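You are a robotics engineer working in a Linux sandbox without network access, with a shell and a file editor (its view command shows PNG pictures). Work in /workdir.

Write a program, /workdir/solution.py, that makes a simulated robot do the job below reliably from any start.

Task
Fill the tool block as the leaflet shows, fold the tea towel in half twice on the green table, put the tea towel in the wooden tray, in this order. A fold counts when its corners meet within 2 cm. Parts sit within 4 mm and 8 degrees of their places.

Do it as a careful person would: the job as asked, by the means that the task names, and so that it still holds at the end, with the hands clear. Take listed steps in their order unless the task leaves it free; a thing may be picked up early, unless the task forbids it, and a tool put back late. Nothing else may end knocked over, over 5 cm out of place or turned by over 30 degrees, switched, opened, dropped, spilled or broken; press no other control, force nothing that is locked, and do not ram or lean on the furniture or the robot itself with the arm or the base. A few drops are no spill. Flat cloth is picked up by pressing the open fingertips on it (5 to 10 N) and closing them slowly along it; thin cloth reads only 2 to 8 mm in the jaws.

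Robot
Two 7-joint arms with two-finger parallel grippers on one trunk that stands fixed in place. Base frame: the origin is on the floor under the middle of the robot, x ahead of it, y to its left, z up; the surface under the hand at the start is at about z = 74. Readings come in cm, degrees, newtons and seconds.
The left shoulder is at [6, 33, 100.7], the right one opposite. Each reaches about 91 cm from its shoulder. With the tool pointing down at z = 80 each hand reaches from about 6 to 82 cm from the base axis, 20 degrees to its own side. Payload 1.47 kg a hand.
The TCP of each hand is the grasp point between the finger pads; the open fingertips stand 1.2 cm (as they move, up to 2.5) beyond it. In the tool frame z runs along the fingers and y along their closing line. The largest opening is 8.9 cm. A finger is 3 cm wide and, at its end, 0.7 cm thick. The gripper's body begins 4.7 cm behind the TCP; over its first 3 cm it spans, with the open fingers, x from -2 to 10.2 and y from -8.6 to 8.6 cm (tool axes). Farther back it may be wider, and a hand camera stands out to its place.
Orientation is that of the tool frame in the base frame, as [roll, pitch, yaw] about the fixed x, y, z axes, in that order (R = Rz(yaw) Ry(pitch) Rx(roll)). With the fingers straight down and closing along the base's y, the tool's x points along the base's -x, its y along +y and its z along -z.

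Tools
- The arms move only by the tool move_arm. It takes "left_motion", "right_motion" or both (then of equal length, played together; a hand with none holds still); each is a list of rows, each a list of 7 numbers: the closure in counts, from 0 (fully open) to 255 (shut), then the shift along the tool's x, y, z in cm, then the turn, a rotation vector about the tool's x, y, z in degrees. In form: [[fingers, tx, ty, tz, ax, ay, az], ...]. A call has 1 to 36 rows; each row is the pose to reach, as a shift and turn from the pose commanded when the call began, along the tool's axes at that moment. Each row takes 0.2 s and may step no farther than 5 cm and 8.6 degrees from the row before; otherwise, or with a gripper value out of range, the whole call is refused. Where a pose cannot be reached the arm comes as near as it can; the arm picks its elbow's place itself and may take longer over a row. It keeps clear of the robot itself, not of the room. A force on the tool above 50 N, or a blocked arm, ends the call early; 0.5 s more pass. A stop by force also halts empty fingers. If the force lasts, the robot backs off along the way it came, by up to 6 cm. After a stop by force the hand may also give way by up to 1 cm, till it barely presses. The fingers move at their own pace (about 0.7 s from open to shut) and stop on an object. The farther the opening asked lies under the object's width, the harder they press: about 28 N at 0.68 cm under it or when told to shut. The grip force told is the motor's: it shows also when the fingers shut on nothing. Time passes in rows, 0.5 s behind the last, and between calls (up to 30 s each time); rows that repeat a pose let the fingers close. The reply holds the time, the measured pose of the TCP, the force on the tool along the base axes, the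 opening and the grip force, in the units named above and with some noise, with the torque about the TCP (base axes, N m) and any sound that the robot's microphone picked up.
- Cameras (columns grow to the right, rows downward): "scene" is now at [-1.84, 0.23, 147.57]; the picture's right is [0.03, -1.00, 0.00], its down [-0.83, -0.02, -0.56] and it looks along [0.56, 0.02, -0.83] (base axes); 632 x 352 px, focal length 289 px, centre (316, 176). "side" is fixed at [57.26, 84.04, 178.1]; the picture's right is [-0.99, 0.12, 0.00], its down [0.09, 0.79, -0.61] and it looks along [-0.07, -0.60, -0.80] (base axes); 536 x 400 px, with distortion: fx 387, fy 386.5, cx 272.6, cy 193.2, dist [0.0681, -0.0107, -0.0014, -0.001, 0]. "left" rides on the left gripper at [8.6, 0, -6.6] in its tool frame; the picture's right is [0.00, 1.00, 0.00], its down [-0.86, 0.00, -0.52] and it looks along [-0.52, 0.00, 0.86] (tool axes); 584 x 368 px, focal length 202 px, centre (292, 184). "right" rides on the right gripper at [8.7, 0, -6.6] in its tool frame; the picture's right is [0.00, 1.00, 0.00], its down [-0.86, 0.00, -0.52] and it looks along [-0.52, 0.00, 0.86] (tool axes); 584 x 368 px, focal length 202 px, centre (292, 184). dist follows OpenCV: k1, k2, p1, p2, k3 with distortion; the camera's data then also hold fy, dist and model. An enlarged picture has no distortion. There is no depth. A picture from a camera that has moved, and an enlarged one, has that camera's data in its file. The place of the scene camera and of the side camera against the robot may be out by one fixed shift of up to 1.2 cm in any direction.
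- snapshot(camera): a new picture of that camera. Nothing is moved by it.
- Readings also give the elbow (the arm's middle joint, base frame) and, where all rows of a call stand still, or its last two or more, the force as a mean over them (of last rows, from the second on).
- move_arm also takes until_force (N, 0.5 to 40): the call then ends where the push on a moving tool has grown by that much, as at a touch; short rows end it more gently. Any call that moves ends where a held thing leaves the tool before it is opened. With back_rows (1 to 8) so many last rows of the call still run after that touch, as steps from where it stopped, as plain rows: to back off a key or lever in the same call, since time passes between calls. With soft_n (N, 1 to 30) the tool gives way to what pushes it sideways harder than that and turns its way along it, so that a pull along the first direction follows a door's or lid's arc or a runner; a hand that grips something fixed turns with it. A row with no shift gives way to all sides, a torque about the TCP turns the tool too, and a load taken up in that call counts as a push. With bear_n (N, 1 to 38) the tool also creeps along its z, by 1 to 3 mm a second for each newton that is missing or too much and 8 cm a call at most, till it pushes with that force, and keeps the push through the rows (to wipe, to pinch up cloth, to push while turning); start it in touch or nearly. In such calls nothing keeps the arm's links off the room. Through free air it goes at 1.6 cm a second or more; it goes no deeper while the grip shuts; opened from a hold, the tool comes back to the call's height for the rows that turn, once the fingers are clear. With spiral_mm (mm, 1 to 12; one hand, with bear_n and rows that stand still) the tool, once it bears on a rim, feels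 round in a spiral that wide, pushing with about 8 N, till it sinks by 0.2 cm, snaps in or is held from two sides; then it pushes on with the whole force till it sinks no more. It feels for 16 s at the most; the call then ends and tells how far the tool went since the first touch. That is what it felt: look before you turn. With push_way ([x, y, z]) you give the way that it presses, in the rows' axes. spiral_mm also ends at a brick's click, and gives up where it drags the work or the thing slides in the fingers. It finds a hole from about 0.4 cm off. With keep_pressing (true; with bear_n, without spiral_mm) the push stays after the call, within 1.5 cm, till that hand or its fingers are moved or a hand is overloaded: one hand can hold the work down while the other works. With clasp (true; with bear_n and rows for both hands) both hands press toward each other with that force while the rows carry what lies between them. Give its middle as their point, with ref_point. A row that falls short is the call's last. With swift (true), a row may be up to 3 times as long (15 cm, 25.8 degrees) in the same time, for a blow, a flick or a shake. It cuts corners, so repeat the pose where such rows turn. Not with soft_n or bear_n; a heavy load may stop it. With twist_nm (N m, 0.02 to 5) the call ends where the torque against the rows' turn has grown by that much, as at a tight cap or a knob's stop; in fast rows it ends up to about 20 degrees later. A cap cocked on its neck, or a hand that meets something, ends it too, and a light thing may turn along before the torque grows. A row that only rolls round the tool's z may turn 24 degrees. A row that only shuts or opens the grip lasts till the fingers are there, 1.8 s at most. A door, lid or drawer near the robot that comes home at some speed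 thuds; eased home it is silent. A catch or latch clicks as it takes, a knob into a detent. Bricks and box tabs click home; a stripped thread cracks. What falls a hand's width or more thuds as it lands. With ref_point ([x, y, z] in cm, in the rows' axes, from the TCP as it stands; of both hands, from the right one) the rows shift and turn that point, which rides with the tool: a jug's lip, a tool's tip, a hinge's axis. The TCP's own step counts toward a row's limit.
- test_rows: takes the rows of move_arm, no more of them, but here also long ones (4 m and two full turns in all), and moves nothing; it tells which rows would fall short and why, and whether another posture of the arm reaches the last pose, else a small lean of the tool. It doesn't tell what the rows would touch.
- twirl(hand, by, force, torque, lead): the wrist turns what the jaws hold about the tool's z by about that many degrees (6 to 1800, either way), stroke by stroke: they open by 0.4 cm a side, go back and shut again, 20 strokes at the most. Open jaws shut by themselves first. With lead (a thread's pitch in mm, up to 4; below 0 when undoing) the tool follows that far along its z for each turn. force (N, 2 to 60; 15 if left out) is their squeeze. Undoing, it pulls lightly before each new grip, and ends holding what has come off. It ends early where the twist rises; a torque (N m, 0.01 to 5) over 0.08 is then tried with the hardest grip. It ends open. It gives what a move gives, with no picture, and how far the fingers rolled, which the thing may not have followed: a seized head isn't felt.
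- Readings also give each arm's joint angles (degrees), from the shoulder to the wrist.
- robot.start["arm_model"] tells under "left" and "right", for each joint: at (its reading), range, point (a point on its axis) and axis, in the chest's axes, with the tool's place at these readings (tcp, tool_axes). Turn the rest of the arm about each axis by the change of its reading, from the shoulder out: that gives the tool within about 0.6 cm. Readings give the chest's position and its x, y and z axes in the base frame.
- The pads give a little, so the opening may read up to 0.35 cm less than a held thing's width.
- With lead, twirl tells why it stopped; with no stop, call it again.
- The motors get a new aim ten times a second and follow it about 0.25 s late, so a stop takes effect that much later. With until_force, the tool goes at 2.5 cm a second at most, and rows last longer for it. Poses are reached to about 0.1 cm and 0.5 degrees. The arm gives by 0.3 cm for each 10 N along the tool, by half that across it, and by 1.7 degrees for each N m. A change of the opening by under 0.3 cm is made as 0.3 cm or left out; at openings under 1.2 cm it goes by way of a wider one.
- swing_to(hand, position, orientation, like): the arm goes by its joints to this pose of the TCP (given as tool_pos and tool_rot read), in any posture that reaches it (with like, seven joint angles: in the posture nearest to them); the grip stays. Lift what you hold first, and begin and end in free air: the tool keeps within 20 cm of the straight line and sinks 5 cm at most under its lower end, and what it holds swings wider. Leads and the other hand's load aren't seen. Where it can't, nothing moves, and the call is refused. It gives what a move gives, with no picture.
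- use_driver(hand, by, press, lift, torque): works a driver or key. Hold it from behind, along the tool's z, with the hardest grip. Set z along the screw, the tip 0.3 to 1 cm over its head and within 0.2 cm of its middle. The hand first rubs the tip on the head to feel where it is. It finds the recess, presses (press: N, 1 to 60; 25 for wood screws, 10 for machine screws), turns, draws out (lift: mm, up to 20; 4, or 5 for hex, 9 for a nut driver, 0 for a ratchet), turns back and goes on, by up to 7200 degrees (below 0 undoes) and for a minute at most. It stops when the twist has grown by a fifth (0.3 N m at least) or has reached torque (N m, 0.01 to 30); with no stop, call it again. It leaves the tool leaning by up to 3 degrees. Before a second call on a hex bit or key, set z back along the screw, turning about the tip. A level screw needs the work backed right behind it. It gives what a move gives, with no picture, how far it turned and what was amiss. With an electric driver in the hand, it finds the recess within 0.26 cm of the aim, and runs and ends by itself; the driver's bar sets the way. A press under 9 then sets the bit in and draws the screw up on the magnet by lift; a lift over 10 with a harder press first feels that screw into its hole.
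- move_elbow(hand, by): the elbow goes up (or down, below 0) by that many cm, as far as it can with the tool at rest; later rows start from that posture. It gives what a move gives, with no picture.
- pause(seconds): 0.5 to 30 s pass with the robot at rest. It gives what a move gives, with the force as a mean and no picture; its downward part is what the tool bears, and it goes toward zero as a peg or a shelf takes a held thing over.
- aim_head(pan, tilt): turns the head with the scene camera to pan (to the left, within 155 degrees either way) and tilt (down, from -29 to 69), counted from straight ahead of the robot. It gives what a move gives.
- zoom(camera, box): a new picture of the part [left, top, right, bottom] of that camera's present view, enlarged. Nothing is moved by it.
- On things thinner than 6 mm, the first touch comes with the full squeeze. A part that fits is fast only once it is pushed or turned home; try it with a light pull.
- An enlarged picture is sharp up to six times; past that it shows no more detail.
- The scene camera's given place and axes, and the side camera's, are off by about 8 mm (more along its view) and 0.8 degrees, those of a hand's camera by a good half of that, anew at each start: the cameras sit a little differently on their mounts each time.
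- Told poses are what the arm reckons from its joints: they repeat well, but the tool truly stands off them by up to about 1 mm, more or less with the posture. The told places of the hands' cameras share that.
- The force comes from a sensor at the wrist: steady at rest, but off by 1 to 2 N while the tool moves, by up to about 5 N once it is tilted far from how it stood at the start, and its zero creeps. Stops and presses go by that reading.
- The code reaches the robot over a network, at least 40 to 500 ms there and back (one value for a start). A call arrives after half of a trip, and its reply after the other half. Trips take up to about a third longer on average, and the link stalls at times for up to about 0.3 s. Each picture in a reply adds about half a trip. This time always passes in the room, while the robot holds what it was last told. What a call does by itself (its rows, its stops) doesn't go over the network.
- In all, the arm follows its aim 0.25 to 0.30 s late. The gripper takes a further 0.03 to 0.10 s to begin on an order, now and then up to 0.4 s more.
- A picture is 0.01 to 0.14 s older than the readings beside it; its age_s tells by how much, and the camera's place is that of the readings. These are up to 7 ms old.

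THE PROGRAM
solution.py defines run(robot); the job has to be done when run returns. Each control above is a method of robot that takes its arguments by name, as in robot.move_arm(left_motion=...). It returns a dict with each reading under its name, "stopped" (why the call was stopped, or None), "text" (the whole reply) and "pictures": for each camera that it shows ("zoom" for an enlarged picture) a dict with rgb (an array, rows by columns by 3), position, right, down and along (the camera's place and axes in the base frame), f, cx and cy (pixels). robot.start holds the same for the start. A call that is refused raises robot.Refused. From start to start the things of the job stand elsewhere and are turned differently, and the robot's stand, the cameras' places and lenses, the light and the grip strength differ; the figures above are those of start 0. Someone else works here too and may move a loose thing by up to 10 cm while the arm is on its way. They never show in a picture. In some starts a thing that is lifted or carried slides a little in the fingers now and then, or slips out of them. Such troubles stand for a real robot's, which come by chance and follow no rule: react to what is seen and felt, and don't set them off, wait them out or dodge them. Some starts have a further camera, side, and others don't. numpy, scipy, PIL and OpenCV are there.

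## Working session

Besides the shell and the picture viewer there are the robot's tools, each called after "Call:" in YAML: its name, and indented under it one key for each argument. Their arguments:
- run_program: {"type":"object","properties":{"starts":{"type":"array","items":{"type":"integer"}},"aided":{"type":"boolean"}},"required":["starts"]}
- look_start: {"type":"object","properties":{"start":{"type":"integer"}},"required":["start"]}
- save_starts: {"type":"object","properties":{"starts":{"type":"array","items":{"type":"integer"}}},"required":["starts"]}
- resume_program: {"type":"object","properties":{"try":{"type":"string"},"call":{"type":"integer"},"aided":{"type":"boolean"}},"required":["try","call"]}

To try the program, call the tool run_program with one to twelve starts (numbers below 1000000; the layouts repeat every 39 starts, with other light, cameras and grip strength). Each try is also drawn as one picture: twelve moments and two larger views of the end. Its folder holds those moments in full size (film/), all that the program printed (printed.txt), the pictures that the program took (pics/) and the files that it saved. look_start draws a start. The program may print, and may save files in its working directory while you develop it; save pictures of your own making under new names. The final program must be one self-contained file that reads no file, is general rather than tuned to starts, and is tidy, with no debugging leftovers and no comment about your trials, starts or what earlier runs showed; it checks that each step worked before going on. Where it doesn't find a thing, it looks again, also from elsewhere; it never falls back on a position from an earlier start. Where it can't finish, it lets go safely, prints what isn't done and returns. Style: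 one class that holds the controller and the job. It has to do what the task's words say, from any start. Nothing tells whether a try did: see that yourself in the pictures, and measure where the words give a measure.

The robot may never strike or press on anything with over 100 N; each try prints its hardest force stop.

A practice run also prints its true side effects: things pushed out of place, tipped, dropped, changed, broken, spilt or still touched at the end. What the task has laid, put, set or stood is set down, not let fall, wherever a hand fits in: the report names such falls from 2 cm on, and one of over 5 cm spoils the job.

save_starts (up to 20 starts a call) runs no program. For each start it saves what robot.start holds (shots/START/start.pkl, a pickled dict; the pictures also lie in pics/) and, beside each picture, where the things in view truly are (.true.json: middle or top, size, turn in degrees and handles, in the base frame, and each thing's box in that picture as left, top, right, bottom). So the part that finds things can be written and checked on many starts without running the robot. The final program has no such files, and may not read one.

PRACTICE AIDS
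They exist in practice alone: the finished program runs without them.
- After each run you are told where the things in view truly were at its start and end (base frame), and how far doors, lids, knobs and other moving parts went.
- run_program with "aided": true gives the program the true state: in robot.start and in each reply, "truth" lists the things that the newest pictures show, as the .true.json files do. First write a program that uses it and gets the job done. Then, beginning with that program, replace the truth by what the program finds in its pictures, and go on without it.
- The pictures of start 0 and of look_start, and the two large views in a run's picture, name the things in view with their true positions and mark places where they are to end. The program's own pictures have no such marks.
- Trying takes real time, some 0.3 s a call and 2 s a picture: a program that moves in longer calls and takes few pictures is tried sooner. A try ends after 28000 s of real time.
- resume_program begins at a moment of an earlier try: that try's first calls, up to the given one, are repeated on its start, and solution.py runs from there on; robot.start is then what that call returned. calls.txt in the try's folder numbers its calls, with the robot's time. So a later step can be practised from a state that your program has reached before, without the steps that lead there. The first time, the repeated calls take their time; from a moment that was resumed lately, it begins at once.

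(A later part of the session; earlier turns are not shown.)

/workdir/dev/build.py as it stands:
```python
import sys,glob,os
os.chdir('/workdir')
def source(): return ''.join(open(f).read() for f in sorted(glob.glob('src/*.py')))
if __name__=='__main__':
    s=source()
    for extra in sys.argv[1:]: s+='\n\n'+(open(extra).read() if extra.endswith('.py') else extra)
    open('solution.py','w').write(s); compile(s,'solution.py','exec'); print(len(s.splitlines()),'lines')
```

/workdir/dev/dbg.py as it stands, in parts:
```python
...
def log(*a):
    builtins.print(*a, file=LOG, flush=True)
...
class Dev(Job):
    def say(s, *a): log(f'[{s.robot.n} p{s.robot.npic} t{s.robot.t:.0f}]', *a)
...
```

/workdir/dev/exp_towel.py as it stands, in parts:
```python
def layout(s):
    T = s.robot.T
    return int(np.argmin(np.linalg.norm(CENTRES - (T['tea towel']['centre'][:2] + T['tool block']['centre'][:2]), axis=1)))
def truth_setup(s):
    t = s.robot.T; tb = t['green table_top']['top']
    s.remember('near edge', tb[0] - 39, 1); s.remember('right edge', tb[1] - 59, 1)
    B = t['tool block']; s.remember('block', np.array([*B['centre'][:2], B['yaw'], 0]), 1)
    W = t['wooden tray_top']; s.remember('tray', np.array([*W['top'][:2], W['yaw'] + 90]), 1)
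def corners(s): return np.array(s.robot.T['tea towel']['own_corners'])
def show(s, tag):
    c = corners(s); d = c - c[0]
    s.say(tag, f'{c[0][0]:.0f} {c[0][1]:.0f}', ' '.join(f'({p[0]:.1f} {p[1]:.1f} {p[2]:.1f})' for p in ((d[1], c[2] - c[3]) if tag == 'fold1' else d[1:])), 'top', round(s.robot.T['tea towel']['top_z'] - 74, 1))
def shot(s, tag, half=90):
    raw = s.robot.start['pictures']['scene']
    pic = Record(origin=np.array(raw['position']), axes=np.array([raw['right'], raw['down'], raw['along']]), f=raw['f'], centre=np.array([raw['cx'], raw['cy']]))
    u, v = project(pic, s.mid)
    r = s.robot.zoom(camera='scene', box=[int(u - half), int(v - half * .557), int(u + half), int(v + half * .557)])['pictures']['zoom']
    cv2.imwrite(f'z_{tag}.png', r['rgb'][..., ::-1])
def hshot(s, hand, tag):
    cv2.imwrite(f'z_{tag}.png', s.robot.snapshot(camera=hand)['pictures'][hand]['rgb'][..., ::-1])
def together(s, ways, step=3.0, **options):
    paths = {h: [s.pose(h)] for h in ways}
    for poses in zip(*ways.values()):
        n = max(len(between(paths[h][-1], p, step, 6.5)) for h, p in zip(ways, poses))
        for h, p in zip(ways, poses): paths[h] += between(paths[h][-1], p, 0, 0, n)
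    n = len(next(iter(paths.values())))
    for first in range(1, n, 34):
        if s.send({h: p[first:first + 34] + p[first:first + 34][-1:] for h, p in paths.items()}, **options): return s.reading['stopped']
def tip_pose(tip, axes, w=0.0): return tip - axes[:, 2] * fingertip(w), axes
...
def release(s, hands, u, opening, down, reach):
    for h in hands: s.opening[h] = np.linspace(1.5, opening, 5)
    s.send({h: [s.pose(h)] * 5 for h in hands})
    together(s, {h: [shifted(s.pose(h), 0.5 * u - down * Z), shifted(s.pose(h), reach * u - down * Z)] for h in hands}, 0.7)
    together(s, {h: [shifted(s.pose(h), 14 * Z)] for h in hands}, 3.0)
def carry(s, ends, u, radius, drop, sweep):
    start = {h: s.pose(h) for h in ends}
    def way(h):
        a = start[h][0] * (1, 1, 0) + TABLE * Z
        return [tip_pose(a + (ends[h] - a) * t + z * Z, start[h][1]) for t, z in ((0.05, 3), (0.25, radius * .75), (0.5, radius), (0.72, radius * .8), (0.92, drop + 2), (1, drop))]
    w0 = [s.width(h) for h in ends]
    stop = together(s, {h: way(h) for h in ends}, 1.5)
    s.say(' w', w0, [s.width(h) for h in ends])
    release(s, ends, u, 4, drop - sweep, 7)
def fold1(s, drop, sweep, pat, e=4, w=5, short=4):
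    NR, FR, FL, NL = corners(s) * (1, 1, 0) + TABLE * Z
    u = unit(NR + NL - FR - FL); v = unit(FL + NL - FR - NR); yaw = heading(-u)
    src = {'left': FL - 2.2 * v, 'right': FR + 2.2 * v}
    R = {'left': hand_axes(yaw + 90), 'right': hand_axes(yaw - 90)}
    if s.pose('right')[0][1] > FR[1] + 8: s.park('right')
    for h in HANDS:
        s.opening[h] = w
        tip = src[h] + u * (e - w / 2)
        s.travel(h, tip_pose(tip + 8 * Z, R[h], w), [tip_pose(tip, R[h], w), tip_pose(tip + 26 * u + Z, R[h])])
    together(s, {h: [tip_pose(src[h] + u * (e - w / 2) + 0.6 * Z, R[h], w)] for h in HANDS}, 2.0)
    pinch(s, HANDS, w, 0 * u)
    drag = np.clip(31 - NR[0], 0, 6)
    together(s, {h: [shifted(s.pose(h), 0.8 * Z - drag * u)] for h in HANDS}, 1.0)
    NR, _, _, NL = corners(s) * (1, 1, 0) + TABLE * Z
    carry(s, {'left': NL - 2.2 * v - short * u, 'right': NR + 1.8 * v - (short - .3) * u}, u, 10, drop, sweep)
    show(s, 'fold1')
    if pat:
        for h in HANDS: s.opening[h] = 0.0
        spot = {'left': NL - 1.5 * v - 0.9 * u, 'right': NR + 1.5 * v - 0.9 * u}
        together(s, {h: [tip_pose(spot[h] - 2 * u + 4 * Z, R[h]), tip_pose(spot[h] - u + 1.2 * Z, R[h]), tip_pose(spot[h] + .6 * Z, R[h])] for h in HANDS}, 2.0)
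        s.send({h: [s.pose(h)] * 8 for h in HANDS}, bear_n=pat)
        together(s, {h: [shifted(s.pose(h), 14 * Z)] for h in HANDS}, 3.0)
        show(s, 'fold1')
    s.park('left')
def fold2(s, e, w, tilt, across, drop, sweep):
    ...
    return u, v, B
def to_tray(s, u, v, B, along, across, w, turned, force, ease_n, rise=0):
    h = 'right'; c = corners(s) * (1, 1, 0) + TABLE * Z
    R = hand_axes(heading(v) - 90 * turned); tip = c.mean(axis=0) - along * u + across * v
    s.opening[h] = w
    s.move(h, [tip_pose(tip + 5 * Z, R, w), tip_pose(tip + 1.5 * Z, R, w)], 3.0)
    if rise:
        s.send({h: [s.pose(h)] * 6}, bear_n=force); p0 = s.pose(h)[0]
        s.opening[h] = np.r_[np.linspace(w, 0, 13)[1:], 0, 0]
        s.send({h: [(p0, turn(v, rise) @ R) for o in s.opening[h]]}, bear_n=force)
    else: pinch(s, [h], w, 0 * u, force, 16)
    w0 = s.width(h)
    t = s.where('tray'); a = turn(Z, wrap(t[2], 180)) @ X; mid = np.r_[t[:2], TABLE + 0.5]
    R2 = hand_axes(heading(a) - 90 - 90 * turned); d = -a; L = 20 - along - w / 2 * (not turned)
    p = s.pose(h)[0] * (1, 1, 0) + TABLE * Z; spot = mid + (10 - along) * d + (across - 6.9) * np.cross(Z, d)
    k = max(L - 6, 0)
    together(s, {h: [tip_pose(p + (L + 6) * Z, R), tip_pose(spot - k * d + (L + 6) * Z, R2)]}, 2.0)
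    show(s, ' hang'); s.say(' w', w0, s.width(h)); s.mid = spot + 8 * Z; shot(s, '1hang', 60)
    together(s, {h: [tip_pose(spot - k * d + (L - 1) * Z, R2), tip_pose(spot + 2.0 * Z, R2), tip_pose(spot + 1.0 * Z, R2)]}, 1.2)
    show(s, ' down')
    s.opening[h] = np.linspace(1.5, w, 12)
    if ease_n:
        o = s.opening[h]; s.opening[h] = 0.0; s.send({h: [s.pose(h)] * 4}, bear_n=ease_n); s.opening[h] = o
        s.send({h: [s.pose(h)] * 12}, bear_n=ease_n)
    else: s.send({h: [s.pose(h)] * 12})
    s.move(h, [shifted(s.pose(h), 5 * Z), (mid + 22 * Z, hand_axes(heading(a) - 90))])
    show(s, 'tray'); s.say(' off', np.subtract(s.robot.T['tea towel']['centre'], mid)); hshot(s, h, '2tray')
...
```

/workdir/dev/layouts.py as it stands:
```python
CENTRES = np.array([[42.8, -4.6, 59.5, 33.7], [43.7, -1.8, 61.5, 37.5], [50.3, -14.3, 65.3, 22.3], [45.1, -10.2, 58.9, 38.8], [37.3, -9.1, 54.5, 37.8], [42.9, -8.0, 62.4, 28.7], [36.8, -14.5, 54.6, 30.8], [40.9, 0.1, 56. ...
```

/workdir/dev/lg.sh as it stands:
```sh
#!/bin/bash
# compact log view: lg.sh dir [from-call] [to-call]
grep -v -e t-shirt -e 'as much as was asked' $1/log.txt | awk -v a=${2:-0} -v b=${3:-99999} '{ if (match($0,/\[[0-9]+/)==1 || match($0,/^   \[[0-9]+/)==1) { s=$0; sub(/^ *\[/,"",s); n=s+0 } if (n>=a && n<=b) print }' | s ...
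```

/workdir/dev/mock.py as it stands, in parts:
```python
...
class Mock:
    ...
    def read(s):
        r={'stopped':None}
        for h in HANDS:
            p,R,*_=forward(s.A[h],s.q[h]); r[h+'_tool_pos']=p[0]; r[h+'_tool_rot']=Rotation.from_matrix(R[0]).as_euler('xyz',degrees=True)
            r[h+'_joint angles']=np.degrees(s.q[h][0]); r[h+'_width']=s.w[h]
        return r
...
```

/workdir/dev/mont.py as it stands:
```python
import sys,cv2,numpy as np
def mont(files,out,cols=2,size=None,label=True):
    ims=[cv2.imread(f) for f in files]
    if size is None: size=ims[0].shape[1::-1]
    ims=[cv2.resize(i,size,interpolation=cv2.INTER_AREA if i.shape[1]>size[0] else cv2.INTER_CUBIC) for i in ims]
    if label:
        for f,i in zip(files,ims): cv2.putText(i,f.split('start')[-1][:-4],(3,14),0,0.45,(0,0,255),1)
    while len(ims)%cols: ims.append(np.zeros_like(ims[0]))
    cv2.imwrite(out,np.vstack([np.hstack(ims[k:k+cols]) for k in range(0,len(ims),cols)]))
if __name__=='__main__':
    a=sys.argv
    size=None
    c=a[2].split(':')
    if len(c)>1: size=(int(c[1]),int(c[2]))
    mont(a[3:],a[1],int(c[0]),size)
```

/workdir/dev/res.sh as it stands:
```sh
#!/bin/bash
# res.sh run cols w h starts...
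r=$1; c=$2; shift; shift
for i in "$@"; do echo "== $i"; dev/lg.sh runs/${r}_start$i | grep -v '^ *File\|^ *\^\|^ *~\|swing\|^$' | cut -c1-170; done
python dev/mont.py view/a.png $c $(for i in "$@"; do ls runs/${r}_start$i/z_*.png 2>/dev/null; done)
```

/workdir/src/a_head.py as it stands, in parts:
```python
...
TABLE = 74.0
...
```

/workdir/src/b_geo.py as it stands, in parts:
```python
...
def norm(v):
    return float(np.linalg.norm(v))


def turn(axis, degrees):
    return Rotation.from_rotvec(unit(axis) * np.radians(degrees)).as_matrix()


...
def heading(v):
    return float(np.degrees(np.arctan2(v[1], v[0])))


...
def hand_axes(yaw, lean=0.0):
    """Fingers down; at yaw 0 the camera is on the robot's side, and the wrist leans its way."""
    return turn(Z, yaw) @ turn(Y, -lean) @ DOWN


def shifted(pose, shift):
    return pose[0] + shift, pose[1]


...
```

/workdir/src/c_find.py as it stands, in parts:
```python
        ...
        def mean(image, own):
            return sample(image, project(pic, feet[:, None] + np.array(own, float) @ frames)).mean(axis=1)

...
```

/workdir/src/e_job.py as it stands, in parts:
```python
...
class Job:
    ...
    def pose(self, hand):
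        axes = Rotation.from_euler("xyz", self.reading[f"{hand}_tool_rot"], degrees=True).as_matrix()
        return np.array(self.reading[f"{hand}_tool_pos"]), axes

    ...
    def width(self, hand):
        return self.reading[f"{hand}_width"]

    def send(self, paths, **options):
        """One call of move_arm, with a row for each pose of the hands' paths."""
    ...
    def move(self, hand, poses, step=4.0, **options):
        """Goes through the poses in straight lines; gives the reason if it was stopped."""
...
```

Call:
run_program:
  starts: [0,1,3,4,10,11]
  aided: true

```text
start 0: the program ran to its end; ended at 116 s after 35 calls; force stops 0; side effects: none; picture: runs/015_start0/film.png
truly, at the start (base frame, cm): tool block middle [59.5, 33.7, 76.0], turned 89.0 degrees; little spade middle [41.1, 30.8, 74.7], turned -174.0 degrees; little rake middle [29.5, 25.2, 74.7], turned -180.0 degrees; little tamper middle [45.3, 33.1, 74.7], turned -180.0 degrees; little brush middle [35.3, 31.6, 74.7], turned 179.0 degrees; little dibber middle [50.7, 32.6, 74.7], turned 167.0 degrees; gravel vial middle [66.4, 6.8, 77.0], turned 146.0 degrees; sand vial middle [83.0, -2.7, 77.0], turned 166.0 degrees; charcoal vial middle [67.6, -9.2, 77.0], turned -148.0 degrees; chalk vial middle [84.6, 5.7, 77.0], turned 20.0 degrees; bark vial middle [64.5, 16.8, 77.0], turned -86.0 degrees; tea towel middle [42.8, -4.6, 74.1], its own corners [[28.8, -25.6, 74.1], [56.9, -24.7, 74.1], [56.2, 15.5, 74.1], [28.1, 14.7, 74.1]], 100% lying open; green table top [66.5, 0.0, 74.0], turned 90.0 degrees; wooden tray top [58.4, -40.9, 74.5], turned 70.0 degrees; wooden tray middle [58.4, -40.9, 75.4], turned -110.0 degrees
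truly, at the end (base frame, cm): tool block middle [59.5, 33.7, 76.0], turned 89.0 degrees; little spade middle [41.1, 30.8, 74.7], turned -174.0 degrees; little rake middle [29.5, 25.2, 74.7], turned -180.0 degrees; little tamper middle [45.3, 33.1, 74.7], turned -180.0 degrees; little brush middle [35.3, 31.6, 74.7], turned 179.0 degrees; little dibber middle [50.7, 32.6, 74.7], turned 167.0 degrees; gravel vial middle [66.4, 6.8, 77.0], turned 146.0 degrees; sand vial middle [83.0, -2.7, 77.0], turned 166.0 degrees; charcoal vial middle [67.6, -9.2, 77.0], turned -148.0 degrees; chalk vial middle [84.6, 5.7, 77.0], turned 20.0 degrees; bark vial middle [64.5, 16.8, 77.0], turned -86.0 degrees; tea towel middle [57.7, -40.5, 75.8], its own corners [[60.1, -34.3, 74.6], [58.9, -34.7, 74.6], [58.4, -34.5, 74.6], [50.9, -32.6, 74.6]], 18% lying open; green table top [66.5, 0.0, 74.0], turned 90.0 degrees; wooden tray top [58.4, -40.9, 74.5], turned 70.0 degrees; wooden tray middle [58.4, -40.9, 75.4], turned -110.0 degrees

start 1: the program ran to its end; ended at 100 s after 30 calls; force stops 0; side effects: none; picture: runs/015_start1/film.png
truly, at the start (base frame, cm): tool block middle [61.5, 37.5, 76.0], turned -90.0 degrees; little spade middle [40.7, 29.3, 74.7], turned 171.0 degrees; little rake middle [31.8, 28.1, 74.7], turned 173.0 degrees; little tamper middle [45.3, 33.1, 74.7], turned -180.0 degrees; little brush middle [36.1, 31.4, 74.7], turned -180.0 degrees; little dibber middle [50.0, 26.7, 74.7], turned 167.0 degrees; gravel vial middle [78.3, -8.0, 77.0], turned -59.0 degrees; sand vial middle [63.2, -1.7, 77.0], turned -170.0 degrees; charcoal vial middle [73.3, -16.1, 77.0], turned 92.0 degrees; chalk vial middle [69.7, 6.3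, 77.0], turned 8.0 degrees; bark vial middle [69.9, -1.0, 77.0], turned 100.0 degrees; tea towel middle [43.7, -1.8, 74.1], its own corners [[27.3, -21.0, 74.1], [55.3, -23.5, 74.1], [59.4, 16.6, 74.1], [31.4, 19.1, 74.1]], 100% lying open; green table top [66.5, 0.0, 74.0], turned 90.0 degrees; wooden tray top [46.1, -38.9, 74.5], turned 99.0 degrees; wooden tray middle [46.1, -38.9, 75.4], turned -81.0 degrees; tool block leaflet middle [78.3, 31.2, 87.3], turned -90.0 degrees
truly, at the end (base frame, cm): tool block middle [61.5, 37.5, 76.0], turned -90.0 degrees; little spade middle [40.7, 29.3, 74.7], turned 171.0 degrees; little rake middle [31.8, 28.1, 74.7], turned 173.0 degrees; little tamper middle [45.3, 33.1, 74.7], turned -180.0 degrees; little brush middle [36.1, 31.4, 74.7], turned -180.0 degrees; little dibber middle [50.0, 26.7, 74.7], turned 167.0 degrees; gravel vial middle [78.3, -8.0, 77.0], turned -59.0 degrees; sand vial middle [63.2, -1.7, 77.0], turned -170.0 degrees; charcoal vial middle [73.3, -16.1, 77.0], turned 92.0 degrees; chalk vial middle [69.7, 6.3, 77.0], turned 8.0 degrees; bark vial middle [69.9, -1.0, 77.0], turned 100.0 degrees; tea towel middle [46.2, -33.9, 75.8], its own corners [[40.1, -23.7, 74.1], [40.9, -24.5, 74.4], [41.7, -32.0, 74.6], [43.5, -35.3, 75.8]], 29% lying open; green table top [66.5, 0.0, 74.0], turned 90.0 degrees; wooden tray top [46.0, -38.9, 74.5], turned 99.0 degrees; wooden tray middle [46.0, -38.9, 75.4], turned -81.0 degrees

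start 3: the program ran to its end; ended at 100 s after 33 calls; force stops 0; side effects: none; picture: runs/015_start3/film.png
truly, at the start (base frame, cm): tool block middle [58.9, 38.8, 76.0], turned 89.0 degrees; little spade middle [39.8, 30.2, 74.7], turned 179.0 degrees; little rake middle [29.9, 28.4, 74.7], turned 175.0 degrees; little tamper middle [44.9, 25.0, 74.7], turned 173.0 degrees; little brush middle [35.4, 26.5, 74.7], turned -177.0 degrees; little dibber middle [50.7, 29.0, 74.7], turned -172.0 degrees; gravel vial middle [62.2, 1.9, 77.0], turned -78.0 degrees; sand vial middle [67.8, -1.5, 77.0], turned -147.0 degrees; charcoal vial middle [82.6, -4.1, 77.0], turned -131.0 degrees; chalk vial middle [67.8, 6.8, 77.0], turned 26.0 degrees; bark vial middle [77.4, -16.6, 77.0], turned 26.0 degrees; tea towel middle [45.1, -10.2, 74.1], its own corners [[30.1, -30.5, 74.1], [58.3, -30.9, 74.1], [59.4, 9.3, 74.1], [31.3, 9.7, 74.1]], 100% lying open; green table top [66.5, -5.0, 74.0], turned 90.0 degrees; wooden tray top [57.0, -43.2, 74.5], turned 79.0 degrees
truly, at the end (base frame, cm): tool block middle [58.9, 38.8, 76.0], turned 89.0 degrees; little spade middle [39.8, 30.2, 74.7], turned 179.0 degrees; little rake middle [29.9, 28.4, 74.7], turned 175.0 degrees; little tamper middle [44.9, 25.0, 74.7], turned 173.0 degrees; little brush middle [35.4, 26.5, 74.7], turned -177.0 degrees; little dibber middle [50.7, 29.0, 74.7], turned -172.0 degrees; gravel vial middle [62.2, 1.9, 77.0], turned -78.0 degrees; sand vial middle [67.8, -1.5, 77.0], turned -147.0 degrees; charcoal vial middle [82.6, -4.1, 77.0], turned -131.0 degrees; chalk vial middle [67.8, 6.8, 77.0], turned 26.0 degrees; bark vial middle [77.4, -16.6, 77.0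], turned 26.0 degrees; tea towel middle [55.1, -42.6, 75.6], its own corners [[47.3, -39.5, 74.6], [51.1, -40.8, 74.9], [50.0, -34.5, 74.6], [49.9, -34.8, 74.7]], 20% lying open; green table top [66.5, -5.0, 74.0], turned 90.0 degrees; wooden tray top [57.0, -43.2, 74.5], turned 79.0 degrees; wooden tray middle [57.0, -43.2, 75.4], turned -101.0 degrees

start 4: the program ran to its end; ended at 120 s after 32 calls; force stops 0; side effects: none; picture: runs/015_start4/film.png
truly, at the start (base frame, cm): tool block middle [54.5, 37.8, 76.0], turned 87.0 degrees; little spade middle [34.8, 27.3, 74.7], turned -178.0 degrees; little rake middle [26.6, 23.7, 74.7], turned 172.0 degrees; little tamper middle [40.1, 21.5, 74.7], turned -173.0 degrees; little brush middle [31.1, 26.4, 74.7], turned -180.0 degrees; little dibber middle [45.2, 22.4, 74.7], turned -173.0 degrees; gravel vial middle [67.9, 1.4, 77.0], turned -177.0 degrees; sand vial middle [57.4, -9.7, 77.0], turned -55.0 degrees; charcoal vial middle [62.7, -11.6, 77.0], turned -173.0 degrees; chalk vial middle [59.9, 7.2, 77.0], turned 33.0 degrees; bark vial middle [61.5, -2.4, 77.0], turned -97.0 degrees; tea towel middle [37.3, -9.1, 74.1], its own corners [[23.1, -30.0, 74.1], [51.3, -29.3, 74.1], [50.8, 10.9, 74.1], [22.7, 10.3, 74.1]], 100% lying open; green table top [61.5, -5.0, 74.0], turned 90.0 degrees; wooden tray top [39.9, -47.5, 74.5], turned 107.0 degrees; tool block leaflet middle [76.2, 30.0, 87.3], turned -85.0 degrees; wooden tray middle [39.9, -47.5, 75.4], turned -73.0 degrees
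truly, at the end (base frame, cm): tool block middle [54.5, 37.8, 76.0], turned 87.0 degrees; little spade middle [34.8, 27.3, 74.7], turned -178.0 degrees; little rake middle [26.6, 23.7, 74.7], turned 172.0 degrees; little tamper middle [40.1, 21.5, 74.7], turned -173.0 degrees; little brush middle [31.1, 26.4, 74.7], turned -180.0 degrees; little dibber middle [45.2, 22.4, 74.7], turned -173.0 degrees; gravel vial middle [67.9, 1.4, 77.0], turned -177.0 degrees; sand vial middle [57.4, -9.7, 77.0], turned -55.0 degrees; charcoal vial middle [62.7, -11.6, 77.0], turned -173.0 degrees; chalk vial middle [59.9, 7.2, 77.0], turned 33.0 degrees; bark vial middle [61.5, -2.4, 77.0], turned -97.0 degrees; tea towel middle [42.2, -43.2, 76.1], its own corners [[34.9, -32.1, 74.1], [36.0, -31.3, 74.1], [37.1, -50.7, 74.6], [35.7, -48.4, 74.7]], 29% lying open; green table top [61.5, -5.0, 74.0], turned 90.0 degrees; wooden tray top [40.0, -47.5, 74.5], turned 107.0 degrees; wooden tray middle [40.0, -47.5, 75.4], turned -73.0 degrees

start 10: the program ran to its end; ended at 107 s after 33 calls; force stops 0; side effects: none; picture: runs/015_start10/film.png
truly, at the start (base frame, cm): tool block middle [58.4, 25.4, 76.0], turned -86.0 degrees; little spade middle [40.5, 24.9, 74.7], turned -175.0 degrees; little rake middle [30.4, 25.9, 74.7], turned -173.0 degrees; little tamper middle [45.3, 23.1, 74.7], turned -180.0 degrees; little brush middle [35.7, 23.7, 74.7], turned -178.0 degrees; little dibber middle [49.5, 17.4, 74.7], turned -171.0 degrees; gravel vial middle [61.7, -5.4, 77.0], turned -170.0 degrees; sand vial middle [76.2, -5.6, 77.0], turned -76.0 degrees; charcoal vial middle [79.6, -18.9, 77.0], turned -17.0 degrees; chalk vial middle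 [73.9, -18.1, 77.0], turned -21.0 degrees; bark vial middle [65.0, 5.0, 77.0], turned -136.0 degrees; tea towel middle [42.8, -14.1, 74.1], its own corners [[27.4, -34.1, 74.1], [55.6, -35.1, 74.1], [57.5, 5.1, 74.1], [29.4, 6.1, 74.1]], 100% lying open; green table top [66.5, -10.0, 74.0], turned 90.0 degrees; wooden tray top [57.1, -48.0, 74.5], turned 105.0 degrees; tool block leaflet middle [84.9, 22.4, 87.3], turned -85.0 degrees; wooden tray middle [57.1, -48.0, 75.4], turned -75.0 degrees
truly, at the end (base frame, cm): tool block middle [58.4, 25.4, 76.0], turned -86.0 degrees; little spade middle [40.5, 24.9, 74.7], turned -175.0 degrees; little rake middle [30.4, 25.9, 74.7], turned -173.0 degrees; little tamper middle [45.3, 23.1, 74.7], turned -180.0 degrees; little brush middle [35.7, 23.7, 74.7], turned -178.0 degrees; little dibber middle [49.5, 17.4, 74.7], turned -171.0 degrees; gravel vial middle [61.7, -5.4, 77.0], turned -170.0 degrees; sand vial middle [76.2, -5.6, 77.0], turned -76.0 degrees; charcoal vial middle [79.6, -18.9, 77.0], turned -17.0 degrees; chalk vial middle [73.9, -18.1, 77.0], turned -21.0 degrees; bark vial middle [65.0, 5.0, 77.0], turned -136.0 degrees; tea towel middle [54.9, -48.2, 75.7], its own corners [[47.5, -43.3, 74.6], [47.8, -43.6, 74.8], [47.3, -43.6, 74.9], [47.1, -45.2, 75.1]], 17% lying open; green table top [66.5, -10.0, 74.0], turned 90.0 degrees; wooden tray top [57.1, -48.0, 74.5], turned 105.0 degrees; wooden tray middle [57.1, -48.0, 75.4], turned -75.0 degrees; folded yellow t-shirt middle [51.5, 66.8, 77.1], turned -89.0 degrees

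start 11: the program ran to its end; ended at 115 s after 33 calls; force stops 0; side effects: none; picture: runs/015_start11/film.png
truly, at the start (base frame, cm): tool block middle [61.7, 39.0, 76.0], turned 101.0 degrees; little spade middle [40.5, 30.6, 74.7], turned -180.0 degrees; little rake middle [30.1, 37.2, 74.7], turned -176.0 degrees; little tamper middle [44.3, 29.8, 74.7], turned -177.0 degrees; little brush middle [35.9, 29.7, 74.7], turned -179.0 degrees; little dibber middle [51.8, 31.9, 74.7], turned -177.0 degrees; gravel vial middle [64.1, 1.5, 77.0], turned -94.0 degrees; sand vial middle [65.2, -19.1, 77.0], turned -141.0 degrees; charcoal vial middle [79.8, -10.1, 77.0], turned -64.0 degrees; chalk vial middle [69.9, -1.9, 77.0], turned -22.0 degrees; bark vial middle [67.7, 16.5, 77.0], turned -131.0 degrees; tea towel middle [44.1, -1.5, 74.1], its own corners [[29.5, -22.1, 74.1], [57.6, -22.0, 74.1], [58.1, 18.2, 74.1], [29.9, 18.2, 74.1]], 100% lying open; green table top [66.5, 0.0, 74.0], turned 90.0 degrees; wooden tray top [45.1, -39.1, 74.5], turned 111.0 degrees; tool block leaflet middle [81.5, 31.7, 87.3], turned -90.0 degrees; wooden tray middle [45.1, -39.1, 75.4], turned -69.0 degrees
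truly, at the end (base frame, cm): tool block middle [61.7, 39.0, 76.0], turned 101.0 degrees; little spade middle [40.5, 30.6, 74.7], turned -180.0 degrees; little rake middle [30.1, 37.2, 74.7], turned -176.0 degrees; little tamper middle [44.3, 29.8, 74.7], turned -177.0 degrees; little brush middle [35.9, 29.7, 74.7], turned -179.0 degrees; little dibber middle [51.8, 31.9, 74.7], turned -177.0 degrees; gravel vial middle [64.1, 1.5, 77.0], turned -94.0 degrees; sand vial middle [65.2, -19.1, 77.0], turned -141.0 degrees; charcoal vial middle [79.8, -10.1, 77.0], turned -64.0 degrees; chalk vial middle [69.9, -1.9, 77.0], turned -22.0 degrees; bark vial middle [67.7, 16.5, 77.0], turned -131.0 degrees; tea towel middle [43.7, -38.9, 75.7], its own corners [[41.0, -37.9, 74.8], [44.2, -39.3, 74.7], [32.9, -37.7, 74.6], [33.7, -38.4, 76.2]], 23% lying open; green table top [66.5, 0.0, 74.0], turned 90.0 degrees; wooden tray top [45.1, -39.1, 74.5], turned 111.0 degrees; wooden tray middle [45.1, -39.1, 75.4], turned -69.0 degrees
```

```bash
cd /workdir; dev/res.sh 015 4:400:252 0 1 3 4 10 11
```

```text
== 0
((1.2, .9, 6), (4, 5, 0, 6, 2, 1.5), (10, 6.9, 8.8, 0, 7, 4))
[10] w [.26, .26] [.26, .26]
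[13] fold1 33 -26 (0.7 .6 1.3) (0.1 .0 .9) top 1.9
[16] fold1 33 -26 (0.6 .6 1.1) (0.1 .0 .8) top 1.9
[22] w [.69] [.63]
[25] fold2 32 -24 (0.3 .6 .2) (0.1 .1 .3) (0.0 1.0 1.3) top 2.4
[29] hang 59 -35 (-.5 -.3 1.0) (-.9 -.1 1.3) (-1.6 .6 3.8) top 15.0
[29] w 1.25 .69
[31] down 60 -34 (-1.1 -.4 .0) (-1.7 -.2 .0) (-5.4 1.2 .0) top 5.9
[34] tray 60 -34 (-1.2 -.4 .0) (-1.7 -.2 .0) (-9.2 1.7 .0) top 4.6
[34] off [-.7 .4 1.3]
[35] END real 379 cpu 1
== 1
((1.2, 1.0, 0), (4, 5, 2, 6, 2, 1.5), (10, 6.9, 6, 0, 7, 4))
[8] w [.27, .3] [.3, .3]
[11] fold1 32 -22 (0.8 .5 1.3) (0.1 -.1 .9) top 1.9
[17] w [.68] [.68]
[20] fold2 33 -20 (0.4 .6 .2) (0.1 .2 .3) (0.1 .9 1.2) top 2.4
[24] hang 40 -24 (0.9 -.9 .3) (3.1 -8.1 .5) (2.4 -9.9 6.2) top 15.2
[24] w 1.22 .23
[26] down 40 -24 (0.8 -.9 .3) (3.1 -8.0 .5) (5.6 -10.8 1.4) top 4.1
[29] tray 40 -24 (0.8 -.8 .3) (1.6 -8.3 .5) (3.4 -11.6 1.7) top 4.7
[29] off [.1 5. 1.3]
[30] END real 325 cpu 1
== 3
((1.2, 1.0, 10), (4, 5, 0, 5, 2, 1.5), (5, 6, 7, 0, 9, 4))
[8] w [.24, .24] [.24, .24]
[11] fold1 32 -31 (0.8 .6 1.4) (0.1 .0 1.0) top 1.9
[14] fold1 32 -31 (0.6 .6 1.2) (0.0 .0 .8) top 1.9
[20] w [.65] [.65]
[23] fold2 32 -29 (0.3 .7 .2) (-.3 .0 .3) (-.2 -.2 1.1) top 2.4
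[27] hang 54 -39 (1.0 -1.9 5.0) (2.7 2.2 6.3) (1.6 2.3 8.0) top 20.3
[27] w .92 .44
[29] down 47 -40 (3.9 -1.4 .1) (3.2 4.8 .1) (3.0 4.7 .8) top 5.1
[32] tray 47 -40 (3.8 -1.3 .3) (2.7 5.0 .0) (2.6 4.7 .1) top 4.5
[32] off [-1.9 .6 1.1]
[33] END real 334 cpu 1
== 4
((1.2, .9, 0), (4, 5, 2, 5, 2, 1.5), (8, 6.9, 7, 1, 7, 4))
[10] w [.23, .27] [.23, .27]
[13] fold1 30 -30 (1.4 .8 1.8) (0.0 .1 1.1) top 1.9
[19] w [.65] [.65]
[22] fold2 30 -28 (0.3 .7 .2) (-.3 -.2 .3) (0.3 -.6 1.0) top 2.4
[26] hang 35 -32 (1.0 .7 .0) (1.4 -17.9 .5) (3.4 -14.6 12.1) top 20.3
[26] w 1.33 .23
[28] down 35 -32 (1.1 .8 .0) (2.1 -17.9 .5) (1.6 -14.0 .7) top 6.0
[31] tray 35 -32 (1.1 .8 .0) (2.2 -18.6 .5) (0.8 -16.3 .6) top 6.2
[31] off [2.3 4.3 1.6]
[32] END real 384 cpu 1
== 10
((1.2, .9, 0), (4, 5, 0, 7, 2, 1.5), (7.5, 6, 8.8, 0, 10, 0))
[10] w [.23, .27] [.23, .27]
[13] fold1 32 -35 (0.8 .6 1.4) (0.2 -.1 .9) top 1.9
[21] w [.61] [.61]
[24] fold2 33 -33 (0.3 .6 .2) (-.3 .1 .3) (0.4 -.7 .5) top 2.5
[28] hang 53 -41 (-.2 -.7 .7) (-.5 -.8 .5) (-2.6 -4.5 2.1) top 17.2
[28] w 1.24 .61
[30] down 48 -43 (0.3 -.3 .1) (-.1 -.3 .2) (-.2 -3.2 -.3) top 5.9
[32] tray 48 -43 (0.3 -.3 .2) (-.2 -.3 .3) (-.4 -1.9 .5) top 5.7
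[32] off [-2.2 -.2 1.2]
[33] END real 331 cpu 1
== 11
((1.2, .9, 3), (4, 5, 2, 7, 2, 1.5), (3.5, 5, 5.5, 0, 9, 4))
[8] w [.26, .26] [.26, .33]
[11] fold1 32 -22 (0.6 .8 1.4) (0.3 .2 1.0) top 1.8
[14] fold1 33 -22 (0.4 .8 1.2) (0.1 .2 .8) top 1.8
[20] w [.73] [.69]
[23] fold2 33 -20 (0.2 .8 .2) (-.3 -1.1 .2) (0.2 .5 .6) top 4.6
[27] hang 39 -35 (6.6 -3.4 10.2) (3.3 2.6 12.8) (3.2 .6 16.5) top 22.5
[27] w 1.12 .4
[29] down 40 -38 (2.9 -1.3 .0) (-5.7 2.0 -.1) (-4.4 .6 1.7) top 4.8
[32] tray 41 -38 (3.2 -1.4 -.1) (-8.1 .2 -.2) (-7.3 -.5 1.4) top 4.6
[32] off [-1.4 .2 1.2]
[33] END real 378 cpu 1
```

View /workdir/view/a.png

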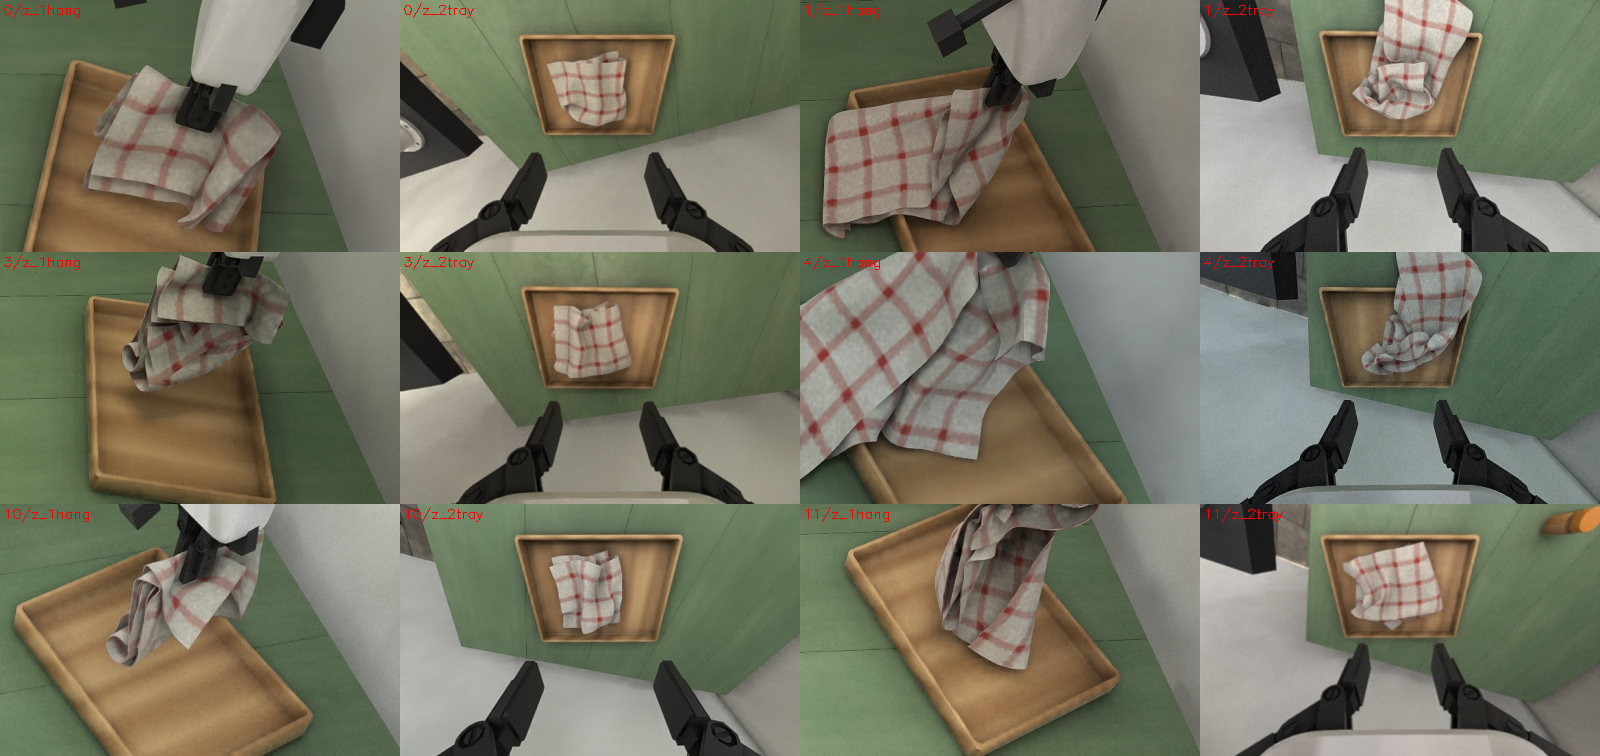

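```bash
cd /workdir && python - <<'E'
s=open('dev/exp_towel.py').read()
a=s.index('def to_tray'); s=s[:a]+'''def scoop_pose(mid, u, R, gap, delta):
    tilt = min(np.degrees(np.arcsin(min(delta / (gap + 0.7), 1))), 15)
    axes = turn(np.cross(Z, u), -tilt) @ R
    return tip_pose(mid + Z * (gap / 2 + 0.7) * np.sin(np.radians(tilt)), axes, gap)
def flip(s, n, u, v, corner_end, delta, grip, across, e, w, force=7):
    h = 'right'; c = (corners(s) * (1, 1, 0) + TABLE * Z).mean(axis=0)
    d = -u if corner_end else u
    edge = c + across * v - (0 if corner_end else 20.0) * u
    R = hand_axes(heading(v)); mid = edge + d * (e - w / 2)
    s.opening[h] = w; P = scoop_pose(mid, d, R, w, delta)
    s.move(h, [shifted(P, 5 * Z), shifted(P, .5 * Z)], 3.0)
    s.send({h: [s.pose(h)] * 6}, bear_n=force); dz = s.pose(h)[0] - P[0]; tq = s.reading['right_ft_torque']
    s.opening[h] = np.r_[np.linspace(w, grip, 13)[1:], grip, grip]
    s.send({h: [shifted(scoop_pose(mid, d, R, max(o, 1.2), delta), dz) for o in s.opening[h]]}, bear_n=force); w0 = s.width(h)
    r = s.robot.zoom(camera=h, box=[192, 110, 392, 270])['pictures']['zoom'] if n == 0 else None
    if r: cv2.imwrite(f'z_0.png', r['rgb'][..., ::-1])
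    L = 20 - e; far = edge + 20 * d
    together(s, {h: [tip_pose(mid + d + 4 * Z, R), tip_pose(mid + 8 * d + 12 * Z, R), tip_pose(far - d + (L + 5) * Z, R)]}, 1.5)
    show(s, f' hang dz {dz[2]:.2f} tq {tq[0]} w {w0} {s.width(h)} f {s.reading["right_gripper_force"]}')
    if n == 0: s.mid = far + 10 * Z; shot(s, '1hang', 60)
    together(s, {h: [tip_pose(far + (L - 1.5) * Z, R), tip_pose(far + .5 * L * d + .75 * L * Z, R), tip_pose(far + .92 * L * d + 4 * Z, R), tip_pose(far + L * d + 2.0 * Z, R)]}, 1.5)
    release(s, [h], d, 4, 0.5, 6.5)
    show(s, 'laid'); c = corners(s)
    if n == 0: s.move(h, [shifted(s.pose(h), -12 * d + 3 * v)]); hshot(s, h, '2laid')
    return max(norm(a - b) for a in c for b in c) < 3
def MAIN(s):
    truth_setup(s); del s.seen['block']; i = layout(s)
    P = {0: (1, .6, 1.0, 6, 4, 5), 1: (1, .5, 0, 6, 4, 5), 3: (1, .7, .8, 4.5, 4, 5), 4: (0, .6, 1.0, 6.9, 4, 5), 10: (0, .6, 0, 6.9, 4, 5), 11: (1, .6, 1.0, 6.9, 4.6, 6)}[i]
    log(P); fold1(s, 1.2, .9, 0); u, v, B = fold2(s, 4, 5, 1, 6, 2, 1.5)
    for n in range(3):
        if not flip(s, n, u, v, *P) or not P[0]: break
        u = -u
'''
s=s.replace("    s.say(' w', w0, [s.width(h) for h in ends])\n","")
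s=s.replace("'right': NR + 1.8 * v - (short - .3) * u}","'right': NR + 1.6 * v - (short - .7) * u}")
open('dev/exp_towel.py','w').write(s)
E
python dev/build.py dev/dbg.py dev/layouts.py dev/exp_towel.py
```

```text
1612 lines
```

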